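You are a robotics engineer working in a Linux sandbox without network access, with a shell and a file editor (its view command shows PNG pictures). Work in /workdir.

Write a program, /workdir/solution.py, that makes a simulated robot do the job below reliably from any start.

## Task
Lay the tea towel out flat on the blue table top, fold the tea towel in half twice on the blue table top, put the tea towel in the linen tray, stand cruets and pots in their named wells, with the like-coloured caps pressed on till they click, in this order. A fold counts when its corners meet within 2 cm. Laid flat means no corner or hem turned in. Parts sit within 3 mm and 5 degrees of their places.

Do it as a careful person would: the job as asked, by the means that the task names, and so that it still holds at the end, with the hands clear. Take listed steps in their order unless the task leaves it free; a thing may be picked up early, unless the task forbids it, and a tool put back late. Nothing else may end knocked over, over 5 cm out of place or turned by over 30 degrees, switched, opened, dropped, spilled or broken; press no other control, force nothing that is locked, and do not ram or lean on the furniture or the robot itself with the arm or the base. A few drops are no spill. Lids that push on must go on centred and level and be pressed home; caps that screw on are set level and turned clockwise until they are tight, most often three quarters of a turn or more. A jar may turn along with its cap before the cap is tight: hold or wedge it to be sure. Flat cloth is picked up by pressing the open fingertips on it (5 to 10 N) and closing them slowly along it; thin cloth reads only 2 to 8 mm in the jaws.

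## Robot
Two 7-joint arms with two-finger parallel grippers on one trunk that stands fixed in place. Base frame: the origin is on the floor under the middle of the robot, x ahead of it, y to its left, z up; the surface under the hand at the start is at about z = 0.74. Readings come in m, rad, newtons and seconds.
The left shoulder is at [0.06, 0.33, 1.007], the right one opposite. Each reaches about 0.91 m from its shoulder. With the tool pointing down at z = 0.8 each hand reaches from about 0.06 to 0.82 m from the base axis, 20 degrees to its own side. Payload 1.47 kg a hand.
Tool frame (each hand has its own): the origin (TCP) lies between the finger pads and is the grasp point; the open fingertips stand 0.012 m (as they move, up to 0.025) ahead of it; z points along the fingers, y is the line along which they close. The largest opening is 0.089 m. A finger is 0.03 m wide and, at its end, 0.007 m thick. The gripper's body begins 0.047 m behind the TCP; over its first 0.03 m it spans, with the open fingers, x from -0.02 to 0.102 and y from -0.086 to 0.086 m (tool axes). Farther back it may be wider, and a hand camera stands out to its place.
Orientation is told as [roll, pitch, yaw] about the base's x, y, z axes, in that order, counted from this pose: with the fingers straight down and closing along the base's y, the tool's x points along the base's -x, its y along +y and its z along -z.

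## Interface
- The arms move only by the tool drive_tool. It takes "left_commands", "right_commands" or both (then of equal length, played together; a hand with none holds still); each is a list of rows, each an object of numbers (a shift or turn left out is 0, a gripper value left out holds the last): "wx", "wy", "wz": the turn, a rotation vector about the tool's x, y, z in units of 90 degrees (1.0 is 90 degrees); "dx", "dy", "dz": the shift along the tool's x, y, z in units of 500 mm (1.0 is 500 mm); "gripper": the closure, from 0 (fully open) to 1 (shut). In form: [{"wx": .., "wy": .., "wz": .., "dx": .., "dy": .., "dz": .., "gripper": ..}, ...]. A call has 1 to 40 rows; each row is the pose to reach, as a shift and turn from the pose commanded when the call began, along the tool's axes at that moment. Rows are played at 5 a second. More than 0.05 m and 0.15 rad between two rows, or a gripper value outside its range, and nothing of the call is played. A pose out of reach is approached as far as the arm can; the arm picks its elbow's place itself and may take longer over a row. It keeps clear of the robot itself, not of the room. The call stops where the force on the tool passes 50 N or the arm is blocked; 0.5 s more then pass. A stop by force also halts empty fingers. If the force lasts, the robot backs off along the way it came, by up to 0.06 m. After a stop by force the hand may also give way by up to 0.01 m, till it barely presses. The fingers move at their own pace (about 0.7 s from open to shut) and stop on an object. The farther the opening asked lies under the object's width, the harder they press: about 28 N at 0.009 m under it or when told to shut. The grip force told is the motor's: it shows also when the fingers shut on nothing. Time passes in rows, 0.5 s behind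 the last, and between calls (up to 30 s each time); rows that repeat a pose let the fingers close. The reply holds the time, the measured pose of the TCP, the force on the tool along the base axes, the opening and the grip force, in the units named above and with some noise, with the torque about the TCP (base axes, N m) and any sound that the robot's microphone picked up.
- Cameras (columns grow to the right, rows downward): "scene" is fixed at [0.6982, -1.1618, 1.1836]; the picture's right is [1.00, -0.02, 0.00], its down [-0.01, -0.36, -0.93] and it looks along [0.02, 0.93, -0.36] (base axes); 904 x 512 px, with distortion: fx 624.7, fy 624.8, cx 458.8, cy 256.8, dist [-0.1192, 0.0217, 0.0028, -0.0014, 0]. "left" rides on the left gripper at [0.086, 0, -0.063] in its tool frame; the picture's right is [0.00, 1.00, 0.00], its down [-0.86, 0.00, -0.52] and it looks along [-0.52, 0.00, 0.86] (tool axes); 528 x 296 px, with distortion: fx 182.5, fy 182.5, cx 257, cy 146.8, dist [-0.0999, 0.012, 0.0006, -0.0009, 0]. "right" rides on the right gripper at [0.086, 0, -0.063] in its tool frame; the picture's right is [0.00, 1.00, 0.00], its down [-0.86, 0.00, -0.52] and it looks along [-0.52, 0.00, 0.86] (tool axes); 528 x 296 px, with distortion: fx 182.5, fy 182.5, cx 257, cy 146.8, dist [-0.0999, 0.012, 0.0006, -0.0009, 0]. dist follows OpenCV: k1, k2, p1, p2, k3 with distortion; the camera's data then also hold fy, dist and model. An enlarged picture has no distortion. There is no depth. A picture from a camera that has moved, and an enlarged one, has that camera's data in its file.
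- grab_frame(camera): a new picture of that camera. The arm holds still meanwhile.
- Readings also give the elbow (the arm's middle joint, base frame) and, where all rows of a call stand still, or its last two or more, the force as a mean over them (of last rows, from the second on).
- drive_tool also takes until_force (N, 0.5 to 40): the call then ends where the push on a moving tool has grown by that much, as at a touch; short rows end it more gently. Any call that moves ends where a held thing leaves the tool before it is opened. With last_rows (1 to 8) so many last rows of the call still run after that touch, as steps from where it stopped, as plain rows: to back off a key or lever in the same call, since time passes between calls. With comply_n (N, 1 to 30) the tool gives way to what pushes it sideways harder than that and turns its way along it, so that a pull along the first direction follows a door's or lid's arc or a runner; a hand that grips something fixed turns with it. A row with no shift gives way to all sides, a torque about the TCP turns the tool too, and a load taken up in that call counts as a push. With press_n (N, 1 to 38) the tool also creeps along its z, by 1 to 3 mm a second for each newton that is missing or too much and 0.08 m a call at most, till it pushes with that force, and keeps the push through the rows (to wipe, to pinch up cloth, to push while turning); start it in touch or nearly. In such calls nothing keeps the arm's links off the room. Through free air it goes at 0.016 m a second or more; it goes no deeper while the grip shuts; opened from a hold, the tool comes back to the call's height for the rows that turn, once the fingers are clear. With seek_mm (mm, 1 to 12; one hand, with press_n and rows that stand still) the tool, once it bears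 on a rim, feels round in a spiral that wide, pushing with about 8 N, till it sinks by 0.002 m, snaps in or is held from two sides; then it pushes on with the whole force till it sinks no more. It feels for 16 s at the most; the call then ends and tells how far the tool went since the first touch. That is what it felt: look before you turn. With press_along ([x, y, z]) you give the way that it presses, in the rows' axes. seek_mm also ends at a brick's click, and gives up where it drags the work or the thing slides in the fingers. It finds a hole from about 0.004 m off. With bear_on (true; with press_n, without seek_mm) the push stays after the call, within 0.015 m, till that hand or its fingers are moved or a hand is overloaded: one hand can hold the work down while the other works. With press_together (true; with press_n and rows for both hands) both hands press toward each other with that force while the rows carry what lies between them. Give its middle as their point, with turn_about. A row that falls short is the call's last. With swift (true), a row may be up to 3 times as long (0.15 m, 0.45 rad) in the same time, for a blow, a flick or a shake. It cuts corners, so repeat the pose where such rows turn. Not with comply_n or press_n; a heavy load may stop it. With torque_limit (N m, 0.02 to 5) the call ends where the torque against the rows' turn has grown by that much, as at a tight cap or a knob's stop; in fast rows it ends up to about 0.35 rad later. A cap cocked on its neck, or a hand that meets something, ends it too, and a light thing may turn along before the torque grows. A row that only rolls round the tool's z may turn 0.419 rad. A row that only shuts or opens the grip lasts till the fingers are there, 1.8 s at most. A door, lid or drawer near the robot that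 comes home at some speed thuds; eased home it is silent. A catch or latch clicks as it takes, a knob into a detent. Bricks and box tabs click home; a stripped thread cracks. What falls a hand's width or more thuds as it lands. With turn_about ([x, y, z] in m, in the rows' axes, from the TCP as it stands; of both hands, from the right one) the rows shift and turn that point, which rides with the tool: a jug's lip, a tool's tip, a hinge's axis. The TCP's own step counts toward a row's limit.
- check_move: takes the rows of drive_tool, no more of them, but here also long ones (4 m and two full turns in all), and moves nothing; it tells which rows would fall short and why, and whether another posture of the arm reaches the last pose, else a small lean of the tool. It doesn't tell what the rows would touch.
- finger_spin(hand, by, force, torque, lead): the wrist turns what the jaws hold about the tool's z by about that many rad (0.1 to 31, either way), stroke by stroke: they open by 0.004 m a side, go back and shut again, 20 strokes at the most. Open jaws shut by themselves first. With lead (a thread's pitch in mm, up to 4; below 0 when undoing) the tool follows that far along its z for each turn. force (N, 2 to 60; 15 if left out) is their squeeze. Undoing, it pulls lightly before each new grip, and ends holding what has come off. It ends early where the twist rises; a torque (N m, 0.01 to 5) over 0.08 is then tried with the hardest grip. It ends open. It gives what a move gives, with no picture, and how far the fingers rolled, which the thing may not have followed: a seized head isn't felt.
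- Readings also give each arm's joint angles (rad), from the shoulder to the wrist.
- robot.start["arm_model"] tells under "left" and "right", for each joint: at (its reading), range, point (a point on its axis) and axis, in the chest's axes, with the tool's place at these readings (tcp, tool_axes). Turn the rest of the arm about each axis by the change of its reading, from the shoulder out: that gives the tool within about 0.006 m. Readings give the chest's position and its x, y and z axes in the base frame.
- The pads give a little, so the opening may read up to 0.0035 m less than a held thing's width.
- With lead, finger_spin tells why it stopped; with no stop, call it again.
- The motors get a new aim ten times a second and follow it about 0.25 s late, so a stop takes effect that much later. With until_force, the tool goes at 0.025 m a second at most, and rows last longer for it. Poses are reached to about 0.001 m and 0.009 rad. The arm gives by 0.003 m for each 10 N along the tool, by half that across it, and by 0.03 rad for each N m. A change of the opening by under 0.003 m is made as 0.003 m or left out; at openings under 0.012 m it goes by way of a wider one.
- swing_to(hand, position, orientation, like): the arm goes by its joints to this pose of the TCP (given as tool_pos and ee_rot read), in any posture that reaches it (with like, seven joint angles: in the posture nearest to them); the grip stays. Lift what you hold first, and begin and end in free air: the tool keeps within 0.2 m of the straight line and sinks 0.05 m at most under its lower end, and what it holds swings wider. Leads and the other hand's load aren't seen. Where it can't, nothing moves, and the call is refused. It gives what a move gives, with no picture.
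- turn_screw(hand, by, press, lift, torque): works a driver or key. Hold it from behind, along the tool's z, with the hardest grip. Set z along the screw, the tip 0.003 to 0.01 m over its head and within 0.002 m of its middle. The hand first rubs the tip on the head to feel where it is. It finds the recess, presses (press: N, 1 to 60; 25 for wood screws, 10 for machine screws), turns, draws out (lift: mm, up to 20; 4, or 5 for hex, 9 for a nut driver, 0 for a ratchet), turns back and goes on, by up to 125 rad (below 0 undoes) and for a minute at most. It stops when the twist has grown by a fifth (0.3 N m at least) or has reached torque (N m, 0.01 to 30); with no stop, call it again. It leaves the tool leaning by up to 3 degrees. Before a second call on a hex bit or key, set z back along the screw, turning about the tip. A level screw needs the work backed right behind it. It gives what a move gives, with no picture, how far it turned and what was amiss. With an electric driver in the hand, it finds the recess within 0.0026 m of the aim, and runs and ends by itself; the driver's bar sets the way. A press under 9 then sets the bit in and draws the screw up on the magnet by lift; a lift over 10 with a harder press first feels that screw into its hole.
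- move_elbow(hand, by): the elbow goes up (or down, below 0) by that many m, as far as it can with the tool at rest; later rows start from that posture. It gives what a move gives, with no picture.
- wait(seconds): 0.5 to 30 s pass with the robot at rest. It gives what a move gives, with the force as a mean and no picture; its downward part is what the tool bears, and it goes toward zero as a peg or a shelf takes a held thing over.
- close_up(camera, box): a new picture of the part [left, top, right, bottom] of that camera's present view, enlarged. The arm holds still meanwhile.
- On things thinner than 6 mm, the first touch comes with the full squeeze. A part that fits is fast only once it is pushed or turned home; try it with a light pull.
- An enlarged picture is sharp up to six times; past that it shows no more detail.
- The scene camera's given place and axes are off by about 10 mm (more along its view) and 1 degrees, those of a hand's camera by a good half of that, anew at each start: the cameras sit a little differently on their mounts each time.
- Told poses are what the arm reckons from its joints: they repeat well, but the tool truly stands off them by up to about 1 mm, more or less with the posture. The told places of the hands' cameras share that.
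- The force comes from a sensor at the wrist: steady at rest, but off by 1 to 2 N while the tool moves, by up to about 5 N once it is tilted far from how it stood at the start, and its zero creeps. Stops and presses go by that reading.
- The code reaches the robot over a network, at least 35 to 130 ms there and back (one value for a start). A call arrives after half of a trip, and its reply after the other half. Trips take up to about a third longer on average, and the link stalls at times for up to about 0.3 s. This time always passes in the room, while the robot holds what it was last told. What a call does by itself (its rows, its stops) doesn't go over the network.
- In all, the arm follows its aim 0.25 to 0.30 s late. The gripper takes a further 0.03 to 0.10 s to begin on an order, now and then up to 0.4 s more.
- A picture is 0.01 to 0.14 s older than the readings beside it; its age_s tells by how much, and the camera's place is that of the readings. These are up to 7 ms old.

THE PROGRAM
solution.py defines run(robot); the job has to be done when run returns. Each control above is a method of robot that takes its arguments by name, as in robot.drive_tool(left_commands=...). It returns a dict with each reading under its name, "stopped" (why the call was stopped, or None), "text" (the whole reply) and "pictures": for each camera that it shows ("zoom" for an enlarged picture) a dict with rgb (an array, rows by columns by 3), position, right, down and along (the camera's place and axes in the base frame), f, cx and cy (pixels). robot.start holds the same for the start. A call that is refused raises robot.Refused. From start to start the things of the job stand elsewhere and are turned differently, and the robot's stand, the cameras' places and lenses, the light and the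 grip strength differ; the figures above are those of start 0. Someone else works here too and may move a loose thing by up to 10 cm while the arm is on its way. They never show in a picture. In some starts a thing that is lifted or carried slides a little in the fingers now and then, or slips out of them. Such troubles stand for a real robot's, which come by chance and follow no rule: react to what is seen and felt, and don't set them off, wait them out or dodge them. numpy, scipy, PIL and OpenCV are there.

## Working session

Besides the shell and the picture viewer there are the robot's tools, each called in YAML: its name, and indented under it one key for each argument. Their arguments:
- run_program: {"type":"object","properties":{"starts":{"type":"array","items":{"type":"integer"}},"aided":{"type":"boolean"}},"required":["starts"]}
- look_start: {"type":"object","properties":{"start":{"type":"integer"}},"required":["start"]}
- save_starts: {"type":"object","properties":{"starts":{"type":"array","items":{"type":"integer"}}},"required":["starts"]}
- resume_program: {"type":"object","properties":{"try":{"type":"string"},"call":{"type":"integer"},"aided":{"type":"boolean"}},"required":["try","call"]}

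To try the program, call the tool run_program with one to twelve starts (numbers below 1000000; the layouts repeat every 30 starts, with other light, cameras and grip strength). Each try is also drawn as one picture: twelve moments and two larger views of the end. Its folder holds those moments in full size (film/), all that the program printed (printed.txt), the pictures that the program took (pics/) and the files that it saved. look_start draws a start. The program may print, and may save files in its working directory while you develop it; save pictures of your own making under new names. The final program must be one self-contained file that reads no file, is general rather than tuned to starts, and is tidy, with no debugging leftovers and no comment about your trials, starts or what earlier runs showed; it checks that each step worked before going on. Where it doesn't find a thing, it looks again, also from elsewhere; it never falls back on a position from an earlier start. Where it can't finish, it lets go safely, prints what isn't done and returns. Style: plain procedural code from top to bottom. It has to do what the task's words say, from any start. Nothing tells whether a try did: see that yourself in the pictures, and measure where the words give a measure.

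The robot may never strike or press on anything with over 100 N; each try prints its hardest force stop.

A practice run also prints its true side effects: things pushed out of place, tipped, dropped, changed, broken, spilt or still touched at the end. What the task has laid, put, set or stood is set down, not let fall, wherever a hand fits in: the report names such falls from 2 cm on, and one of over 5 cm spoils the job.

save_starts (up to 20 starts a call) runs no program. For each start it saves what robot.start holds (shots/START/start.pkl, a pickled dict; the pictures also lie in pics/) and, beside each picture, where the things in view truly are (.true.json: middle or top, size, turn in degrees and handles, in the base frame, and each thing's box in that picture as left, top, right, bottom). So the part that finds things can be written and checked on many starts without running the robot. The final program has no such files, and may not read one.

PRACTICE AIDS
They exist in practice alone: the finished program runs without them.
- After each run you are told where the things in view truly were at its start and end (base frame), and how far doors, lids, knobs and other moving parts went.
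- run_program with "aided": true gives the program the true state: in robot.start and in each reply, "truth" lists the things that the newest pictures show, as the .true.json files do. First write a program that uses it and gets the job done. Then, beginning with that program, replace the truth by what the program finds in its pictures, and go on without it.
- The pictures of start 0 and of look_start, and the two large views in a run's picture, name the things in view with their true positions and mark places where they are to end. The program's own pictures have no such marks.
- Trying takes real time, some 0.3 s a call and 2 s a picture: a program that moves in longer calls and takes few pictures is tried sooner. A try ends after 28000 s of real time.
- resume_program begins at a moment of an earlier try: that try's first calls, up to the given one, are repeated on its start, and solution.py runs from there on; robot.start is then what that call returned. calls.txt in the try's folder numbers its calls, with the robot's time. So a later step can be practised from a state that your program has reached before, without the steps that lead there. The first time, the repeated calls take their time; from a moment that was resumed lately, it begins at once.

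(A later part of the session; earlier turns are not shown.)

View /workdir/m0.png

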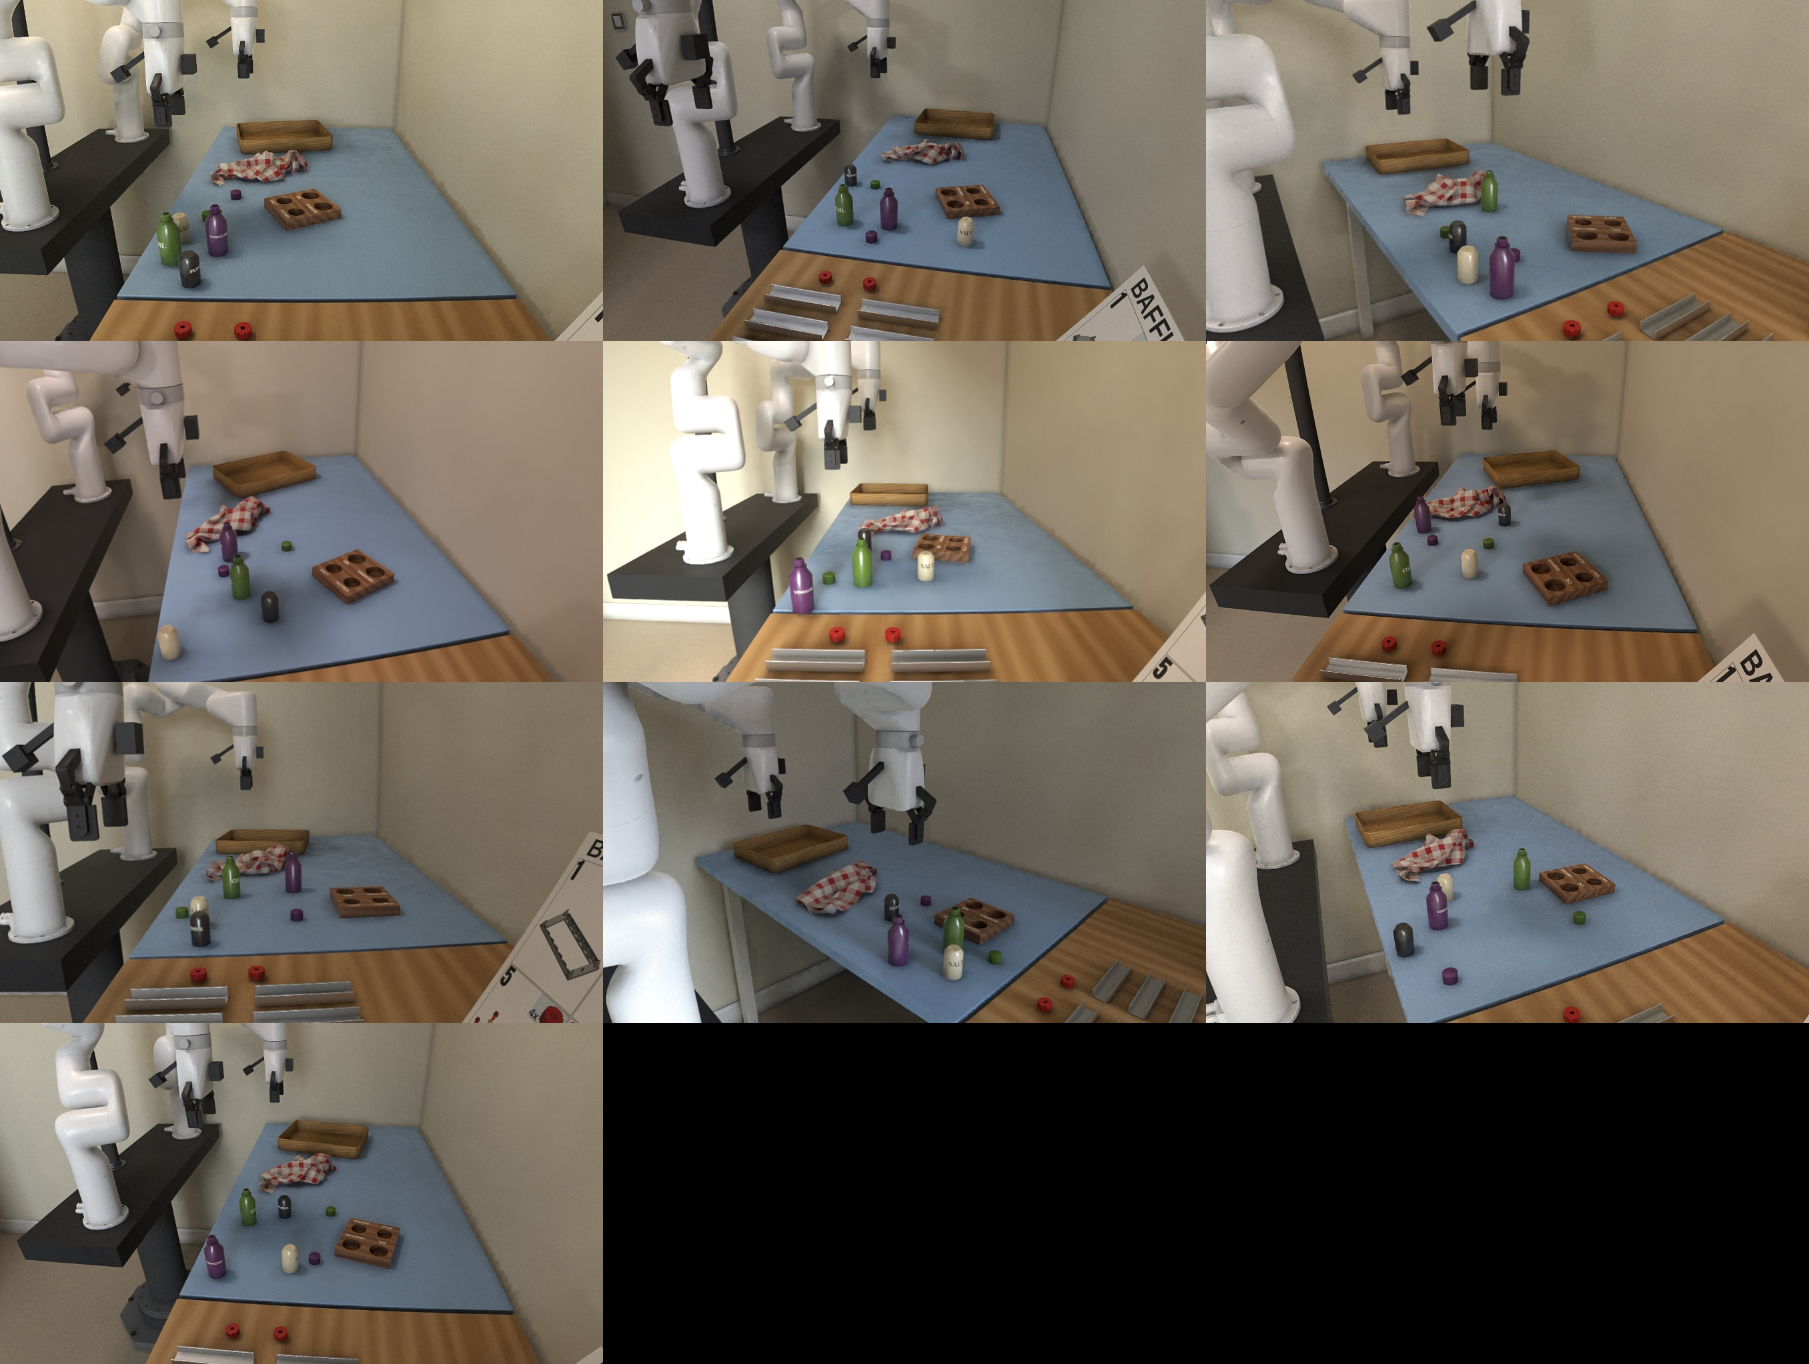

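```bash
cd /workdir; python3 -c "import matplotlib; print(matplotlib.__version__)"; pip list 2>/dev/null; cat > lay.py <<'E'
import json,pickle,numpy as np,cv2
def truth(s):
    th={}
    for c in ['scene','left','right']:
        for t in json.load(open(f'/workdir/shots/{s}/pics/000_{c}.true.json'))['things']:
            k=t['name']+('_top' if 'top' in t else '')
            th.setdefault(k,t)
    return th
if __name__=='__main__':
  ims=[]
  for s in range(30):
    th=truth(s)
    S=280
    im=np.full((270,380,3),255,np.uint8)
    P=lambda x,y:(int(190-y*S),int(270-(x-0.2)*S))
    def rect(c,sz,yaw,col):
        a=np.radians(yaw);u=np.array([np.cos(a),np.sin(a)]);v=np.array([-u[1],u[0]])
        pts=[np.array(c[:2])+u*i*sz[0]/2+v*j*sz[1]/2 for i,j in[(1,1),(1,-1),(-1,-1),(-1,1)]]
        cv2.polylines(im,[np.array([P(*p) for p in pts])],True,col,1)
    for k,t in th.items():
        if k.endswith('_top'): rect(t['top'],t['size'],t['yaw'],(200,100,0))
        elif k=='tea towel':
            cv2.polylines(im,[np.array([P(*p[:2]) for p in t['corners']])],True,(0,0,255),1)
            for i,p in enumerate(t['own_corners']): cv2.putText(im,str(i),P(*p[:2]),0,0.4,(0,0,0),1)
        elif 'stand' in k: rect(t['centre'],t['size'],t['yaw'],(0,60,120))
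        elif 'cruet' in k or 'pot' in k: cv2.circle(im,P(*t['centre'][:2]),int(t['size'][0]/2*S),(0,120,0),-1 if 'cap' not in k else 1)
    for y in(.33,-.33): cv2.circle(im,P(0.06,y),int(0.8*S),(200,200,200),1)
    cv2.putText(im,str(s),(3,15),0,0.6,(0,0,0),2)
    ims.append(im)
  cv2.imwrite('lay.png',np.vstack([np.hstack(ims[i*5:i*5+5]) for i in range(6)]))
E
python3 lay.py
```

```text
Traceback (most recent call last):
  File "<string>", line 1, in <module>
    import matplotlib; print(matplotlib.__version__)
    ^^^^^^^^^^^^^^^^^
ModuleNotFoundError: No module named 'matplotlib'
```

View /workdir/lay.png

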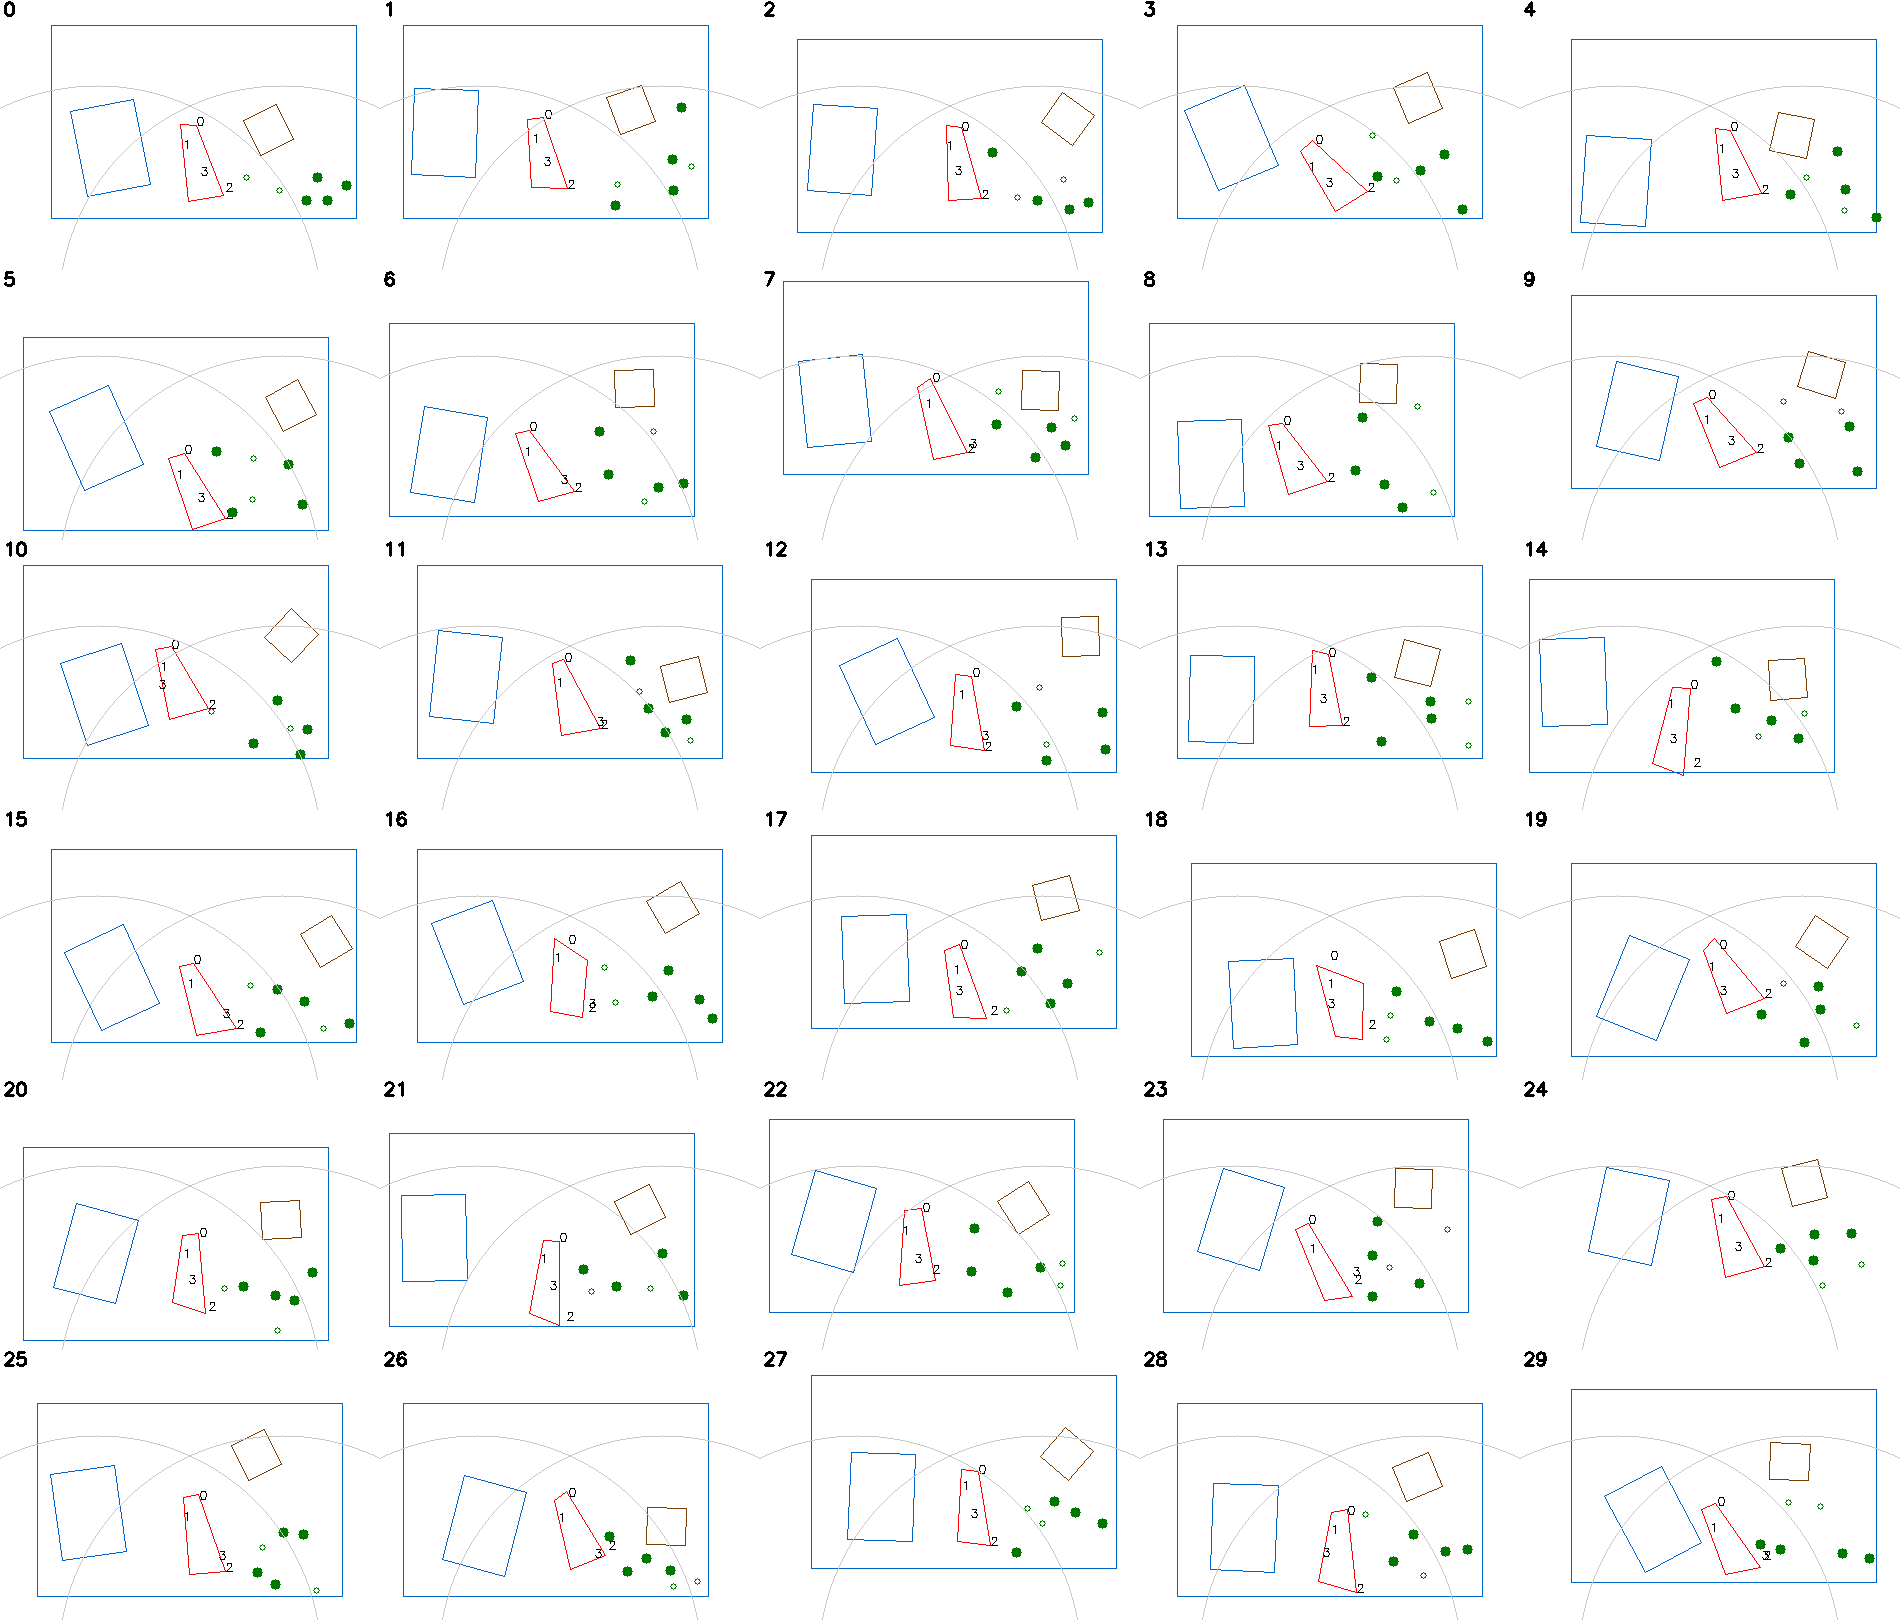

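```bash
mkdir -p /workdir/dev; cd /workdir; cat > dev/base.py <<'E'
import math, time, pickle
import numpy as np, cv2
from scipy.spatial.transform import Rotation as Rot

DOWN = np.diag([-1.0, 1.0, -1.0])
S = {}

def rot(yaw=0, pitch=0, roll=0):
    return Rot.from_euler("xyz", [roll, pitch, yaw], degrees=True).as_matrix() @ DOWN

def note(r):
    S["last"] = r
    return r

def pose(h):
    r = S["last"]
    return np.array(r[h + "_tool_pos"], float), Rot.from_euler("xyz", r[h + "_ee_rot"]).as_matrix() @ DOWN

def row(p0, R0, p, R, g=None):
    d = R0.T @ (np.asarray(p) - p0) / 0.5
    w = Rot.from_matrix(R0.T @ R).as_rotvec() / (np.pi / 2)
    o = dict(dx=float(d[0]), dy=float(d[1]), dz=float(d[2]), wx=float(w[0]), wy=float(w[1]), wz=float(w[2]))
    if g is not None: o["gripper"] = float(g)
    return o

def move(step=0.04, turn=0.13, hold=0, **kw):
    tg = {h: kw.pop(h) for h in ("left", "right") if h in kw}
    n = 1; st = {}
    for h, t in tg.items():
        p0, R0 = pose(h)
        p = p0 if t[0] is None else np.asarray(t[0], float)
        R = R0 if len(t) < 2 or t[1] is None else t[1]
        w = Rot.from_matrix(R0.T @ R).as_rotvec()
        st[h] = (p0, R0, p, w, t[2] if len(t) > 2 else None)
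        n = max(n, math.ceil(np.linalg.norm(p - p0) / step), math.ceil(np.linalg.norm(w) / turn))
    fr = [(i + 1) / n for i in range(n)] + [1.0] * hold
    for k in range(0, len(fr), 40):
        cm = {}
        for h, (p0, R0, p, w, g) in st.items():
            pc, Rc = pose(h)
            cm[h + "_commands"] = [row(pc, Rc, p0 + (p - p0) * f, R0 @ Rot.from_rotvec(w * f).as_matrix(), g) for f in fr[k:k + 40]]
        r = note(S["robot"].drive_tool(**cm, **kw))
        if r["stopped"]: break
    return r

def brief(r, tag=""):
    print(tag, "t", r.get("t"), "real %.0f" % (time.time() - S["t0"]), "stop", r["stopped"], "pics", list(r.get("pictures", {})))
    for h in ("left", "right"):
        if h + "_tool_pos" in r: print("   ", h, r[h + "_tool_pos"], r[h + "_ee_rot"], "F", r[h + "_force"], "gap", r[h + "_finger_gap"], r[h + "_grip_force"])
    for t in r.get("truth", []) or []:
        if t["name"] == "tea towel": print("    towel", t["own_corners"], t["lies_open"], t["top_z"])

def thing(r, name):
    return [t for t in r["truth"] if t["name"] == name and "centre" in t][0]

def init(robot):
    S["robot"] = robot; S["last"] = robot.start; S["t0"] = time.time()
E
cat > dev/e1.py <<'E'
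def run(robot):
    init(robot)
    print(type(robot.start["truth"]), robot.start["truth"])
    tw = thing(robot.start, "tea towel")
    c = np.array(tw["centre"])
    r = move(left=([c[0]-0.02, c[1], 0.95], rot(0, 20)))
    brief(r); print(r["text"]); print(r.keys())
    r = robot.grab_frame(camera="left"); brief(r); print(r["text"]); print(r.keys())
    r = robot.close_up(camera="left", box=[130, 0, 390, 200]); brief(r); print(r["text"]); print({k:(v if k!='rgb' else v.shape) for k,v in r["pictures"]["zoom"].items()})
    r = robot.close_up(camera="scene", box=[300, 190, 480, 300]); brief(r); print({k:(v if k!='rgb' else v.shape) for k,v in r["pictures"]["zoom"].items()})
    s = np.array(thing(robot.start, "wooden cruet stand")["centre"])
    r = move(right=([s[0]+0.03, s[1], 0.90], rot(0, 20))); brief(r)
    r = robot.close_up(camera="right", box=[150, 20, 370, 200]); brief(r)
    k = np.array(tw["own_corners"][0])
    r = move(left=([k[0]-0.01, k[1]+0.005, 0.85], rot(0), 0.5)); brief(r)
    r = move(left=([k[0]-0.01, k[1]+0.005, 0.74], rot(0), 0.5), until_force=5); brief(r); print(r["text"])
    r = move(left=(None, None, 1), hold=3); brief(r)
    p, R = pose("left")
    r = move(left=([0.6, p[1], 1.0], None)); brief(r)
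    r = move(left=([0.6, p[1], 1.35], None)); brief(r)
    r = robot.grab_frame(camera="scene"); brief(r)
    r = note(robot.wait(seconds=2)); brief(r)
    r = robot.grab_frame(camera="scene"); brief(r)
E
cat dev/base.py dev/e1.py > solution.py
```

```text
(no output)
```

run_program:
  starts: [0]
  aided: true

```text
start 0: the program ran to its end; ended at 24 s after 14 calls; force stops 0; side effects: tea towel is still touched; picture: runs/004_start0/film.png
truly, at the start (base frame, m): tea towel middle [0.587, -0.026, 0.761], its own corners [[0.717, -0.022, 0.742], [0.633, 0.023, 0.741], [0.48, -0.128, 0.743], [0.536, -0.037, 0.765]], 20% lying open; blue table top top [0.73, -0.05, 0.74], turned 90.0 degrees; linen tray top [0.635, 0.284, 0.745], turned -169.0 degrees; wooden cruet stand middle [0.7, -0.28, 0.752], turned -64.0 degrees; oil cruet middle [0.447, -0.491, 0.791], turned -36.0 degrees; vinegar cruet middle [0.532, -0.456, 0.791], turned 26.0 degrees; salt pot middle [0.447, -0.415, 0.77], turned 53.0 degrees; pepper pot middle [0.502, -0.56, 0.77], turned 71.0 degrees; green cruet cap middle [0.485, -0.32, 0.75], turned 74.0 degrees; purple cruet cap middle [0.532, -0.201, 0.75], turned -57.0 degrees; linen tray middle [0.635, 0.284, 0.765], turned -169.0 degrees; red thumb nut middle [0.52, -0.69, 0.748], turned 90.0 degrees; red thumb nut middle [0.61, -0.69, 0.748], turned 90.0 degrees
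truly, at the end (base frame, m): tea towel middle [0.546, -0.024, 0.915], its own corners [[0.66, -0.058, 1.019], [0.6, -0.013, 0.973], [0.524, -0.123, 0.741], [0.544, -0.085, 0.748]], 13% lying open; blue table top top [0.73, -0.05, 0.74], turned 90.0 degrees; linen tray top [0.635, 0.284, 0.745], turned -169.0 degrees; wooden cruet stand middle [0.7, -0.28, 0.752], turned -64.0 degrees; oil cruet middle [0.447, -0.491, 0.791], turned -36.0 degrees; vinegar cruet middle [0.532, -0.456, 0.791], turned 26.0 degrees; salt pot middle [0.447, -0.415, 0.77], turned 53.0 degrees; pepper pot middle [0.502, -0.56, 0.77], turned 71.0 degrees; green cruet cap middle [0.485, -0.32, 0.75], turned 74.0 degrees; purple cruet cap middle [0.532, -0.201, 0.75], turned -57.0 degrees; linen tray middle [0.635, 0.284, 0.765], turned -169.0 degrees; red thumb nut middle [0.61, -0.69, 0.748], turned 90.0 degrees
9]
left_ee_rot: [-0.005, 0.037, -0.002]
left_force: [-0.1, 0.4, 2.3]
left_ft_torque: [0.07, 0.03, 0.0]
left_finger_gap: 0.0449
left_grip_force: 0.5
left_joint angles: [0.438, 1.388, 0.321, 0.391, -0.295, 1.412, -2.587]
left_elbow: [0.3222, 0.1891, 1.0109]
left hand out of reach, approached as far as the arm can: row 6 (row 6: the arm is stretched; short by 0.036 m and 0.035 rad)
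right_tool_pos: [0.6841, -0.2926, 0.9145]
right_ee_rot: [0.001, 0.296, 0.002]
right_force: [-0.1, 0.1, 0.0]
right_ft_torque: [0.0, -0.01, 0.01]
right_finger_gap: 0.0887
right_grip_force: 0.1
right_joint angles: [-2.854, -1.316, 1.531, 0.44, 1.44, 2.11, 2.951]
right_elbow: [0.346, -0.2997, 1.083]
left joints allow a turn about the tool's z of: [0.349, -5.76]
chest position: [-0.0003, -0.0, 1.0071]
chest axes: [[1.0, 0.0, 0.0001], [0.0, 1.0, 0.0], [-0.0001, 0.0, 1.0]]
 t 17.8 real 67 stop None pics []
    left [0.6879, -0.0188, 0.7739] [-0.007, 0.031, 0.0] F [-1.4, 0.6, 6.2] gap 0.0037 27.9
    right [0.684, -0.2926, 0.9146] [0.001, 0.296, 0.002] F [0.0, 0.1, 0.1] gap 0.0887 0.1
    towel [[0.718, -0.041, 0.741], [0.653, 0.032, 0.742], [0.48, -0.128, 0.743], [0.536, -0.038, 0.765]] 0.2 0.813
 t 20.0 real 89 stop None pics []
    left [0.601, -0.0177, 0.9958] [-0.007, 0.036, 0.0] F [0.1, 0.3, -0.3] gap 0.0037 27.8
    right [0.6841, -0.2926, 0.9145] [0.001, 0.296, 0.002] F [-0.1, -0.2, 0.3] gap 0.0887 0.1
    towel [[0.66, -0.057, 0.952], [0.593, -0.012, 0.904], [0.482, -0.127, 0.741], [0.476, -0.115, 0.744]] 0.15 1.003
 t 21.2 real 99 stop None pics []
    left [0.5994, -0.0181, 1.0624] [-0.007, 0.036, -0.001] F [0.2, -0.1, -0.8] gap 0.0037 28.5
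    right [0.6842, -0.2924, 0.9145] [0.001, 0.296, 0.002] F [-0.2, 0.1, 0.1] gap 0.0887 0.2
    towel [[0.663, -0.057, 1.019], [0.6, -0.013, 0.973], [0.524, -0.123, 0.741], [0.544, -0.083, 0.748]] 0.13 1.07
 t None real 103 stop None pics ['scene']
    towel [[0.659, -0.058, 1.018], [0.6, -0.014, 0.973], [0.524, -0.123, 0.741], [0.544, -0.086, 0.749]] 0.13 1.07
 t 23.9 real 118 stop None pics []
    left [0.5995, -0.0182, 1.0621] [-0.007, 0.036, 0.0] F [-0.1, 0.1, -0.6] gap 0.0037 27.8
    right [0.6842, -0.2926, 0.9145] [0.001, 0.296, 0.002] F [-0.1, -0.1, 0.0] gap 0.0887 0.1
    towel [[0.66, -0.058, 1.019], [0.6, -0.013, 0.973], [0.524, -0.123, 0.741], [0.544, -0.085, 0.748]] 0.13 1.07
 t None real 121 stop None pics ['scene']
    towel [[0.66, -0.058, 1.019], [0.6, -0.013, 0.973], [0.524, -0.123, 0.741], [0.544, -0.085, 0.748]] 0.13 1.07
```

```bash
cd /workdir/runs/004_start0; ls . pics film; cat calls.txt; cut -c1-400 printed.txt | head -130
```

```text
.:
calls.txt
film
film.png
pics
printed.txt
solution.py

film:
00_0s.png
01_6s.png
02_6s.png
03_16s.png
04_16s.png
05_21s.png
06_21s.png
07_21s.png
08_21s.png
09_24s.png
10_24s.png
11_24s.png

pics:
000_left.json
000_left.png
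000_right.json
000_right.png
000_scene.json
000_scene.png
002_left.json
002_left.png
003_zoom.json
003_zoom.png
004_zoom.json
004_zoom.png
007_zoom.json
007_zoom.png
015_scene.json
015_scene.png
017_scene.json
017_scene.png
1 2.2 s drive_tool
2 2.3 s grab_frame
3 2.4 s close_up
4 2.5 s close_up
5 6.2 s drive_tool
6 6.3 s close_up
7 7.3 s drive_tool
8 15.9 s drive_tool
9 17.8 s drive_tool
10 20.0 s drive_tool
11 21.2 s drive_tool
12 21.3 s grab_frame
13 23.9 s wait
14 24.1 s grab_frame
<class 'list'> [{'name': 'tea towel', 'centre': [0.587, -0.026, 0.761], 'corners': [[0.446, 0.006, 0.748], [0.467, -0.121, 0.747], [0.717, -0.022, 0.742], [0.718, 0.033, 0.746]], 'top_z': 0.813, 'own_corners': [[0.717, -0.022, 0.742], [0.633, 0.023, 0.741], [0.48, -0.128, 0.743], [0.536, -0.037, 0.765]], 'lies_open': 0.2}, {'name': 'blue table top', 'top': [0.73, -0.05, 0.74], 'size': [1.09, 0.69]
 t 2.2 real 3 stop None pics []
    left [0.5672, -0.0266, 0.9514] [0.0, 0.347, 0.002] F [-0.2, -0.2, 0.0] gap 0.0887 0.0
    right [0.4361, -0.3669, 0.9985] [0.0, 0.0, -0.002] F [-0.2, -0.1, 0.2] gap 0.0887 0.0
    towel [[0.717, -0.022, 0.742], [0.633, 0.023, 0.741], [0.48, -0.128, 0.743], [0.536, -0.037, 0.765]] 0.2 0.813
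t: 2.2
left_tool_pos: [0.5672, -0.0266, 0.9514]
left_ee_rot: [0.0, 0.347, 0.002]
left_force: [-0.2, -0.2, 0.0]
left_ft_torque: [0.02, -0.03, -0.02]
left_finger_gap: 0.0887
left_grip_force: 0.0
left_joint angles: [0.419, 1.084, 0.508, 0.447, -0.229, 1.936, -2.457]
left_elbow: [0.3059, 0.192, 1.1039]
right_tool_pos: [0.4361, -0.3669, 0.9985]
right_ee_rot: [0.0, 0.0, -0.002]
right_force: [-0.2, -0.1, 0.2]
right_ft_torque: [0.01, -0.03, 0.0]
right_finger_gap: 0.0887
right_grip_force: 0.0
right_joint angles: [-0.965, -0.464, 0.744, 2.269, 0.326, 1.243, 2.756]
right_elbow: [0.0342, -0.2298, 1.286]
left joints allow a turn about the tool's z of: [0.524, -5.585]
chest position: [-0.0003, -0.0, 1.0071]
chest axes: [[1.0, 0.0, 0.0001], [0.0, 1.0, 0.0], [-0.0001, 0.0, 1.0]]
dict_keys(['stopped', 'text', 't', 'left_tool_pos', 'left_ee_rot', 'left_force', 'left_ft_torque', 'left_finger_gap', 'left_grip_force', 'left_joint angles', 'left_elbow', 'right_tool_pos', 'right_ee_rot', 'right_force', 'right_ft_torque', 'right_finger_gap', 'right_grip_force', 'right_joint angles', 'right_elbow', "left joints allow a turn about the tool's z of", 'chest position', 'chest axes', '
 t None real 5 stop None pics ['left']
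    towel [[0.717, -0.022, 0.742], [0.633, 0.023, 0.741], [0.48, -0.128, 0.743], [0.536, -0.037, 0.765]] 0.2 0.813
taken
dict_keys(['stopped', 'text', 'taken', 'truth', 'pictures'])
 t None real 6 stop None pics ['zoom']
    towel [[0.717, -0.022, 0.742], [0.633, 0.023, 0.741], [0.48, -0.128, 0.743], [0.536, -0.037, 0.765]] 0.2 0.813
1.31 times; it has an f, cx and cy of its own
{'position': array([ 0.508 , -0.0266,  1.0408]), 'right': array([-2.e-03,  1.e+00,  3.e-04]), 'down': array([0.9807, 0.0019, 0.1955]), 'along': array([ 1.955e-01,  7.000e-04, -9.807e-01]), 'f': 239.6, 'cx': 258.0, 'cy': 221.5, 'age_s': 0.029, 'rgb': (296, 528, 3)}
 t None real 7 stop None pics ['zoom']
    towel [[0.717, -0.022, 0.742], [0.633, 0.023, 0.741], [0.48, -0.128, 0.743], [0.536, -0.037, 0.765]] 0.2 0.813
{'position': array([ 0.6982, -1.1618,  1.1836]), 'right': array([ 0.9998, -0.0214,  0.    ]), 'down': array([-0.0077, -0.3585, -0.9335]), 'along': array([ 0.02  ,  0.9333, -0.3586]), 'f': 2890.0, 'cx': 773.4, 'cy': 312.3, 'age_s': 0.079, 'rgb': (513, 904, 3)}
 t 6.2 real 14 stop None pics []
    left [0.5673, -0.0265, 0.951] [0.002, 0.347, 0.002] F [-0.1, -0.4, -0.5] gap 0.0887 0.1
    right [0.6837, -0.2928, 0.9143] [0.002, 0.298, 0.001] F [0.3, -0.8, 0.6] gap 0.0887 0.0
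    towel [[0.717, -0.022, 0.742], [0.633, 0.023, 0.741], [0.48, -0.128, 0.743], [0.536, -0.037, 0.765]] 0.2 0.813
 t None real 15 stop None pics ['zoom']
    towel [[0.717, -0.022, 0.742], [0.633, 0.023, 0.741], [0.48, -0.128, 0.743], [0.536, -0.037, 0.765]] 0.2 0.813
 t 7.3 real 18 stop None pics []
    left [0.6034, -0.0224, 0.9231] [-0.002, 0.253, 0.003] F [-0.1, -0.2, -0.9] gap 0.0449 0.2
    right [0.6842, -0.2926, 0.9145] [0.001, 0.296, 0.002] F [0.2, 0.0, 0.1] gap 0.0887 0.0
    towel [[0.717, -0.022, 0.742], [0.633, 0.023, 0.741], [0.48, -0.128, 0.743], [0.536, -0.037, 0.765]] 0.2 0.813
 t 15.9 real 50 stop None pics []
    left [0.6872, -0.0179, 0.7709] [-0.005, 0.037, -0.002] F [-0.1, 0.4, 2.3] gap 0.0449 0.5
    right [0.6841, -0.2926, 0.9145] [0.001, 0.296, 0.002] F [-0.1, 0.1, 0.0] gap 0.0887 0.1
    towel [[0.716, -0.029, 0.741], [0.638, 0.023, 0.741], [0.48, -0.128, 0.743], [0.537, -0.037, 0.765]] 0.2 0.811
t: 15.9
left_tool_pos: [0.6872, -0.0179, 0.7709]
left_ee_rot: [-0.005, 0.037, -0.002]
left_force: [-0.1, 0.4, 2.3]
left_ft_torque: [0.07, 0.03, 0.0]
left_finger_gap: 0.0449
left_grip_force: 0.5
left_joint angles: [0.438, 1.388, 0.321, 0.391, -0.295, 1.412, -2.587]
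left_elbow: [0.3222, 0.1891, 1.0109]
left hand out of reach, approached as far as the arm can: row 6 (row 6: the arm is stretched; short by 0.036 m and 0.035 rad)
right_tool_pos: [0.6841, -0.2926, 0.9145]
right_ee_rot: [0.001, 0.296, 0.002]
right_force: [-0.1, 0.1, 0.0]
right_ft_torque: [0.0, -0.01, 0.01]
right_finger_gap: 0.0887
right_grip_force: 0.1
right_joint angles: [-2.854, -1.316, 1.531, 0.44, 1.44, 2.11, 2.951]
right_elbow: [0.346, -0.2997, 1.083]
left joints allow a turn about the tool's z of: [0.349, -5.76]
chest position: [-0.0003, -0.0, 1.0071]
chest axes: [[1.0, 0.0, 0.0001], [0.0, 1.0, 0.0], [-0.0001, 0.0, 1.0]]
 t 17.8 real 67 stop None pics []
    left [0.6879, -0.0188, 0.7739] [-0.007, 0.031, 0.0] F [-1.4, 0.6, 6.2] gap 0.0037 27.9
    right [0.684, -0.2926, 0.9146] [0.001, 0.296, 0.002] F [0.0, 0.1, 0.1] gap 0.0887 0.1
    towel [[0.718, -0.041, 0.741], [0.653, 0.032, 0.742], [0.48, -0.128, 0.743], [0.536, -0.038, 0.765]] 0.2 0.813
 t 20.0 real 89 stop None pics []
    left [0.601, -0.0177, 0.9958] [-0.007, 0.036, 0.0] F [0.1, 0.3, -0.3] gap 0.0037 27.8
    right [0.6841, -0.2926, 0.9145] [0.001, 0.296, 0.002] F [-0.1, -0.2, 0.3] gap 0.0887 0.1
    towel [[0.66, -0.057, 0.952], [0.593, -0.012, 0.904], [0.482, -0.127, 0.741], [0.476, -0.115, 0.744]] 0.15 1.003
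 t 21.2 real 99 stop None pics []
    left [0.5994, -0.0181, 1.0624] [-0.007, 0.036, -0.001] F [0.2, -0.1, -0.8] gap 0.0037 28.5
    right [0.6842, -0.2924, 0.9145] [0.001, 0.296, 0.002] F [-0.2, 0.1, 0.1] gap 0.0887 0.2
    towel [[0.663, -0.057, 1.019], [0.6, -0.013, 0.973], [0.524, -0.123, 0.741], [0.544, -0.083, 0.748]] 0.13 1.07
 t None real 103 stop None pics ['scene']
    towel [[0.659, -0.058, 1.018], [0.6, -0.014, 0.973], [0.524, -0.123, 0.741], [0.544, -0.086, 0.749]] 0.13 1.07
 t 23.9 real 118 stop None pics []
    left [0.5995, -0.0182, 1.0621] [-0.007, 0.036, 0.0] F [-0.1, 0.1, -0.6] gap 0.0037 27.8
    right [0.6842, -0.2926, 0.9145] [0.001, 0.296, 0.002] F [-0.1, -0.1, 0.0] gap 0.0887 0.1
    towel [[0.66, -0.058, 1.019], [0.6, -0.013, 0.973], [0.524, -0.123, 0.741], [0.544, -0.085, 0.748]] 0.13 1.07
 t None real 121 stop None pics ['scene']
    towel [[0.66, -0.058, 1.019], [0.6, -0.013, 0.973], [0.524, -0.123, 0.741], [0.544, -0.085, 0.748]] 0.13 1.07
```

View /workdir/runs/004_start0/film.png

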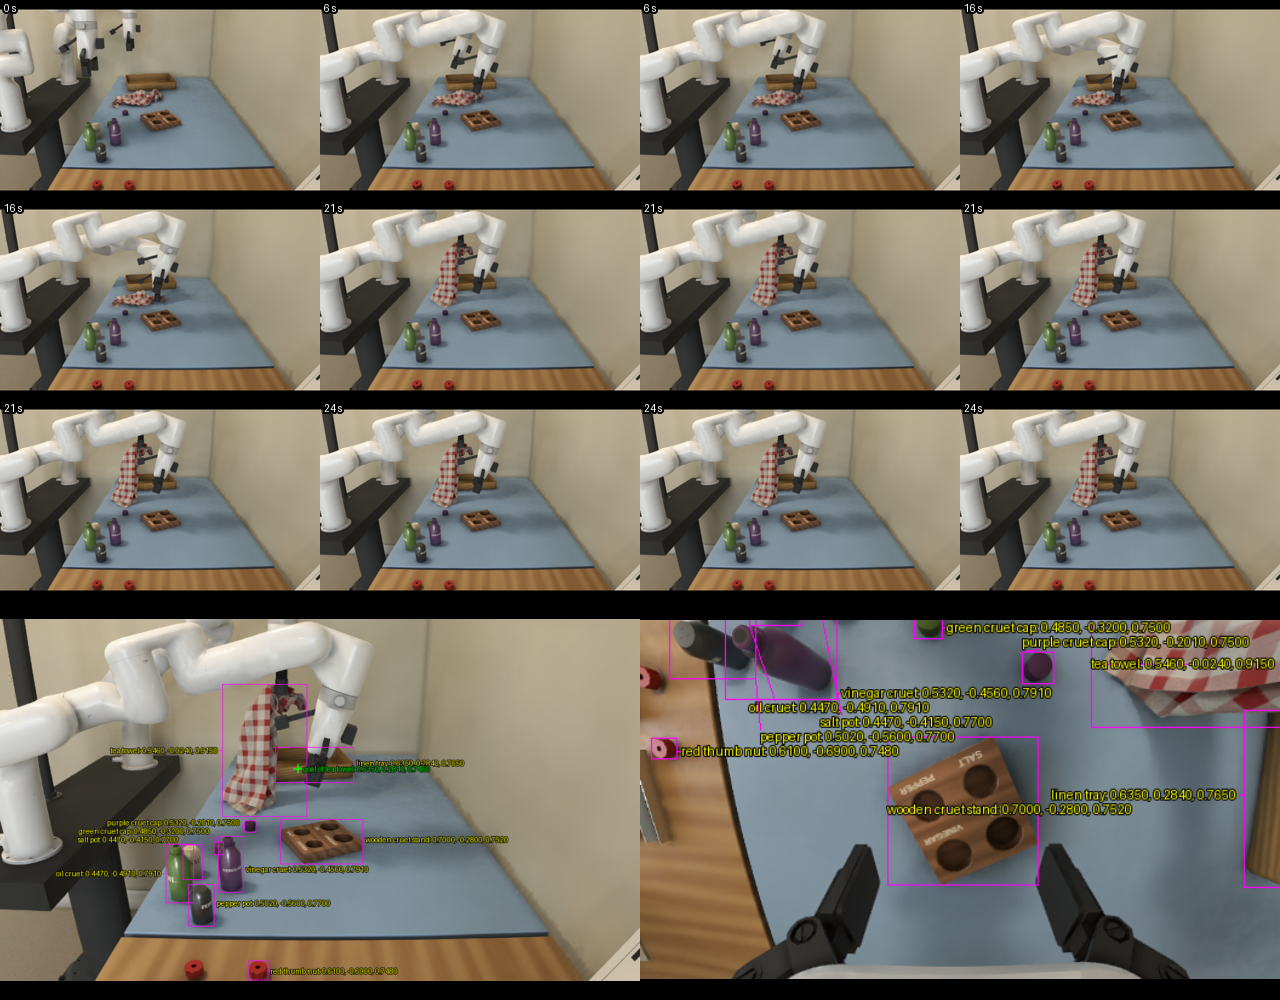

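```bash
cd /workdir/runs/004_start0/pics; python3 -c "
import cv2,numpy as np
a=cv2.resize(cv2.imread('003_zoom.png'),None,fx=1.72,fy=1.72,interpolation=cv2.INTER_CUBIC)[:509,:904]
b=cv2.imread('004_zoom.png')[:509,:904]
c=cv2.resize(cv2.imread('007_zoom.png'),None,fx=1.72,fy=1.72,interpolation=cv2.INTER_CUBIC)[:509,:904]
d=cv2.imread('017_scene.png')[:509,:904]
cv2.imwrite('/workdir/v.png',np.vstack([np.hstack([a,b]),np.hstack([c,d])]))"
```

```text
(no output)
```

View /workdir/v.png

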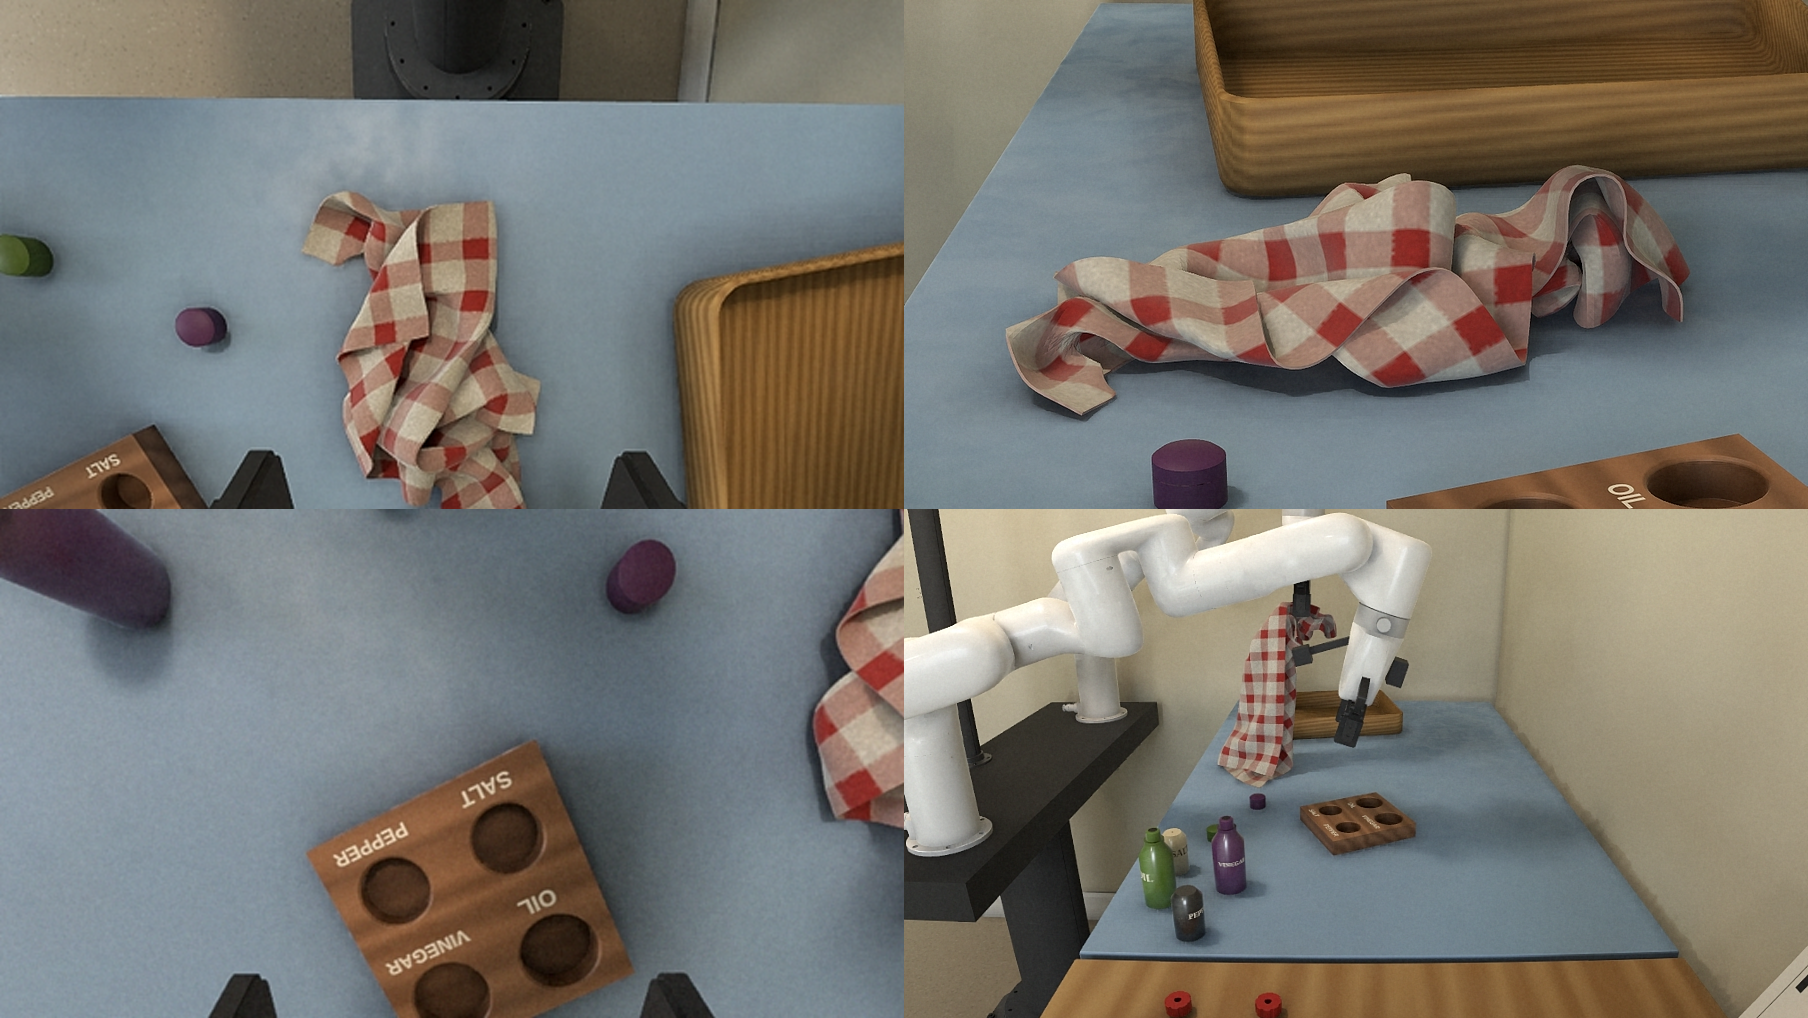

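```bash
cd /workdir; cat >> dev/base.py <<'E'

SH = {"left": np.array([0.06, 0.33, 1.007]), "right": np.array([0.06, -0.33, 1.007])}
CAM = np.array([0.086, 0, -0.063])

def aim(az, tilt, spin=180):
    """fingers lean by tilt toward azimuth az; spin 180 puts the camera on that side"""
    return (Rot.from_euler("z", az, degrees=True) * Rot.from_euler("y", -tilt, degrees=True) * Rot.from_euler("z", spin, degrees=True)).as_matrix() @ DOWN

def proj(pic, P):
    d = np.atleast_2d(P) - pic["position"]
    c = np.stack([d @ pic["right"], d @ pic["down"], d @ pic["along"]], -1)
    x, y = c[:, 0] / c[:, 2], c[:, 1] / c[:, 2]
    if "dist" in pic:
        k1, k2, p1, p2, k3 = pic["dist"]; r2 = x * x + y * y; k = 1 + k1 * r2 + k2 * r2 * r2
        x, y = x * k + 2 * p1 * x * y + p2 * (r2 + 2 * x * x), y * k + p1 * (r2 + 2 * y * y) + 2 * p2 * x * y
    return np.stack([pic["f"] * x + pic["cx"], pic.get("fy", pic["f"]) * y + pic["cy"]], -1)

def campic(h):
    p, R = pose(h)
    b = dict(S["robot"].start["pictures"][h])
    b.update(position=p + R @ CAM, right=R @ [0, 1, 0], down=R @ [-0.8555, 0, -0.518], along=R @ [-0.518, 0, 0.8555])
    return b

def zoom(h, c, rad):
    pic = campic(h) if h != "scene" else S["robot"].start["pictures"]["scene"]
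    a = np.linspace(0, 6.28, 12)
    u = proj(pic, np.array(c) + rad * np.stack([np.cos(a), np.sin(a), 0 * a], -1))
    H, W = pic["rgb"].shape[:2]
    box = [int(max(0, u[:, 0].min())), int(max(0, u[:, 1].min())), int(min(W, u[:, 0].max())), int(min(H, u[:, 1].max()))]
    return S["robot"].close_up(camera=h, box=box)
E
cat > dev/e2.py <<'E'
def run(robot):
    init(robot)
    shots = []
    def keep(r, tag, h):
        for k, p in r["pictures"].items(): shots.append(dict(p, tag=tag, hand=h, pose=pose(h) if h != "scene" else None, truth=r["truth"]))
    tw = np.array(thing(robot.start, "tea towel")["centre"])
    st = np.array(thing(robot.start, "wooden cruet stand")["centre"])
    r = move(left=([0.48, 0.22, 1.12], aim(0, 0, 90)), right=([0.48, -0.33, 1.12], aim(0, 0, 90)), turn=0.145); brief(r)
    for h in ("left", "right"): keep(robot.grab_frame(camera=h), "wide90", h)
    r = move(left=([0.50, 0.22, 1.15], aim(0, 15)), right=([0.50, -0.30, 1.15], aim(0, 15)), turn=0.145); brief(r); print(r["text"])
    for h in ("left", "right"): keep(robot.grab_frame(camera=h), "wide", h)
    for k, dy in enumerate((0.10, 0.0)):
        tg = dict(left=([tw[0] - 0.03, tw[1] + dy, 1.0], aim(0, 12)))
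        tg["right"] = ([st[0] - 0.05, min(st[1], -0.3) - dy, 0.93], aim(0, 25))
        r = move(**tg); brief(r)
        keep(zoom("left", tw, 0.16), "towel", "left")
        keep(zoom("right", st, 0.10), "stand", "right")
        keep(robot.grab_frame(camera="right"), "near", "right")
    for i in range(4):
        keep(zoom("left", thing(robot.start, "tea towel")["own_corners"][i], 0.05), "corner%d" % i, "left")
    r = move(right=([0.50, -0.42, 1.0], aim(0, 0, 240)), turn=0.145); brief(r)
    keep(robot.grab_frame(camera="right"), "wide240", "right")
    pickle.dump(shots, open("shots.pkl", "wb"))
E
cat dev/base.py dev/e2.py > solution.py
```

```text
(no output)
```

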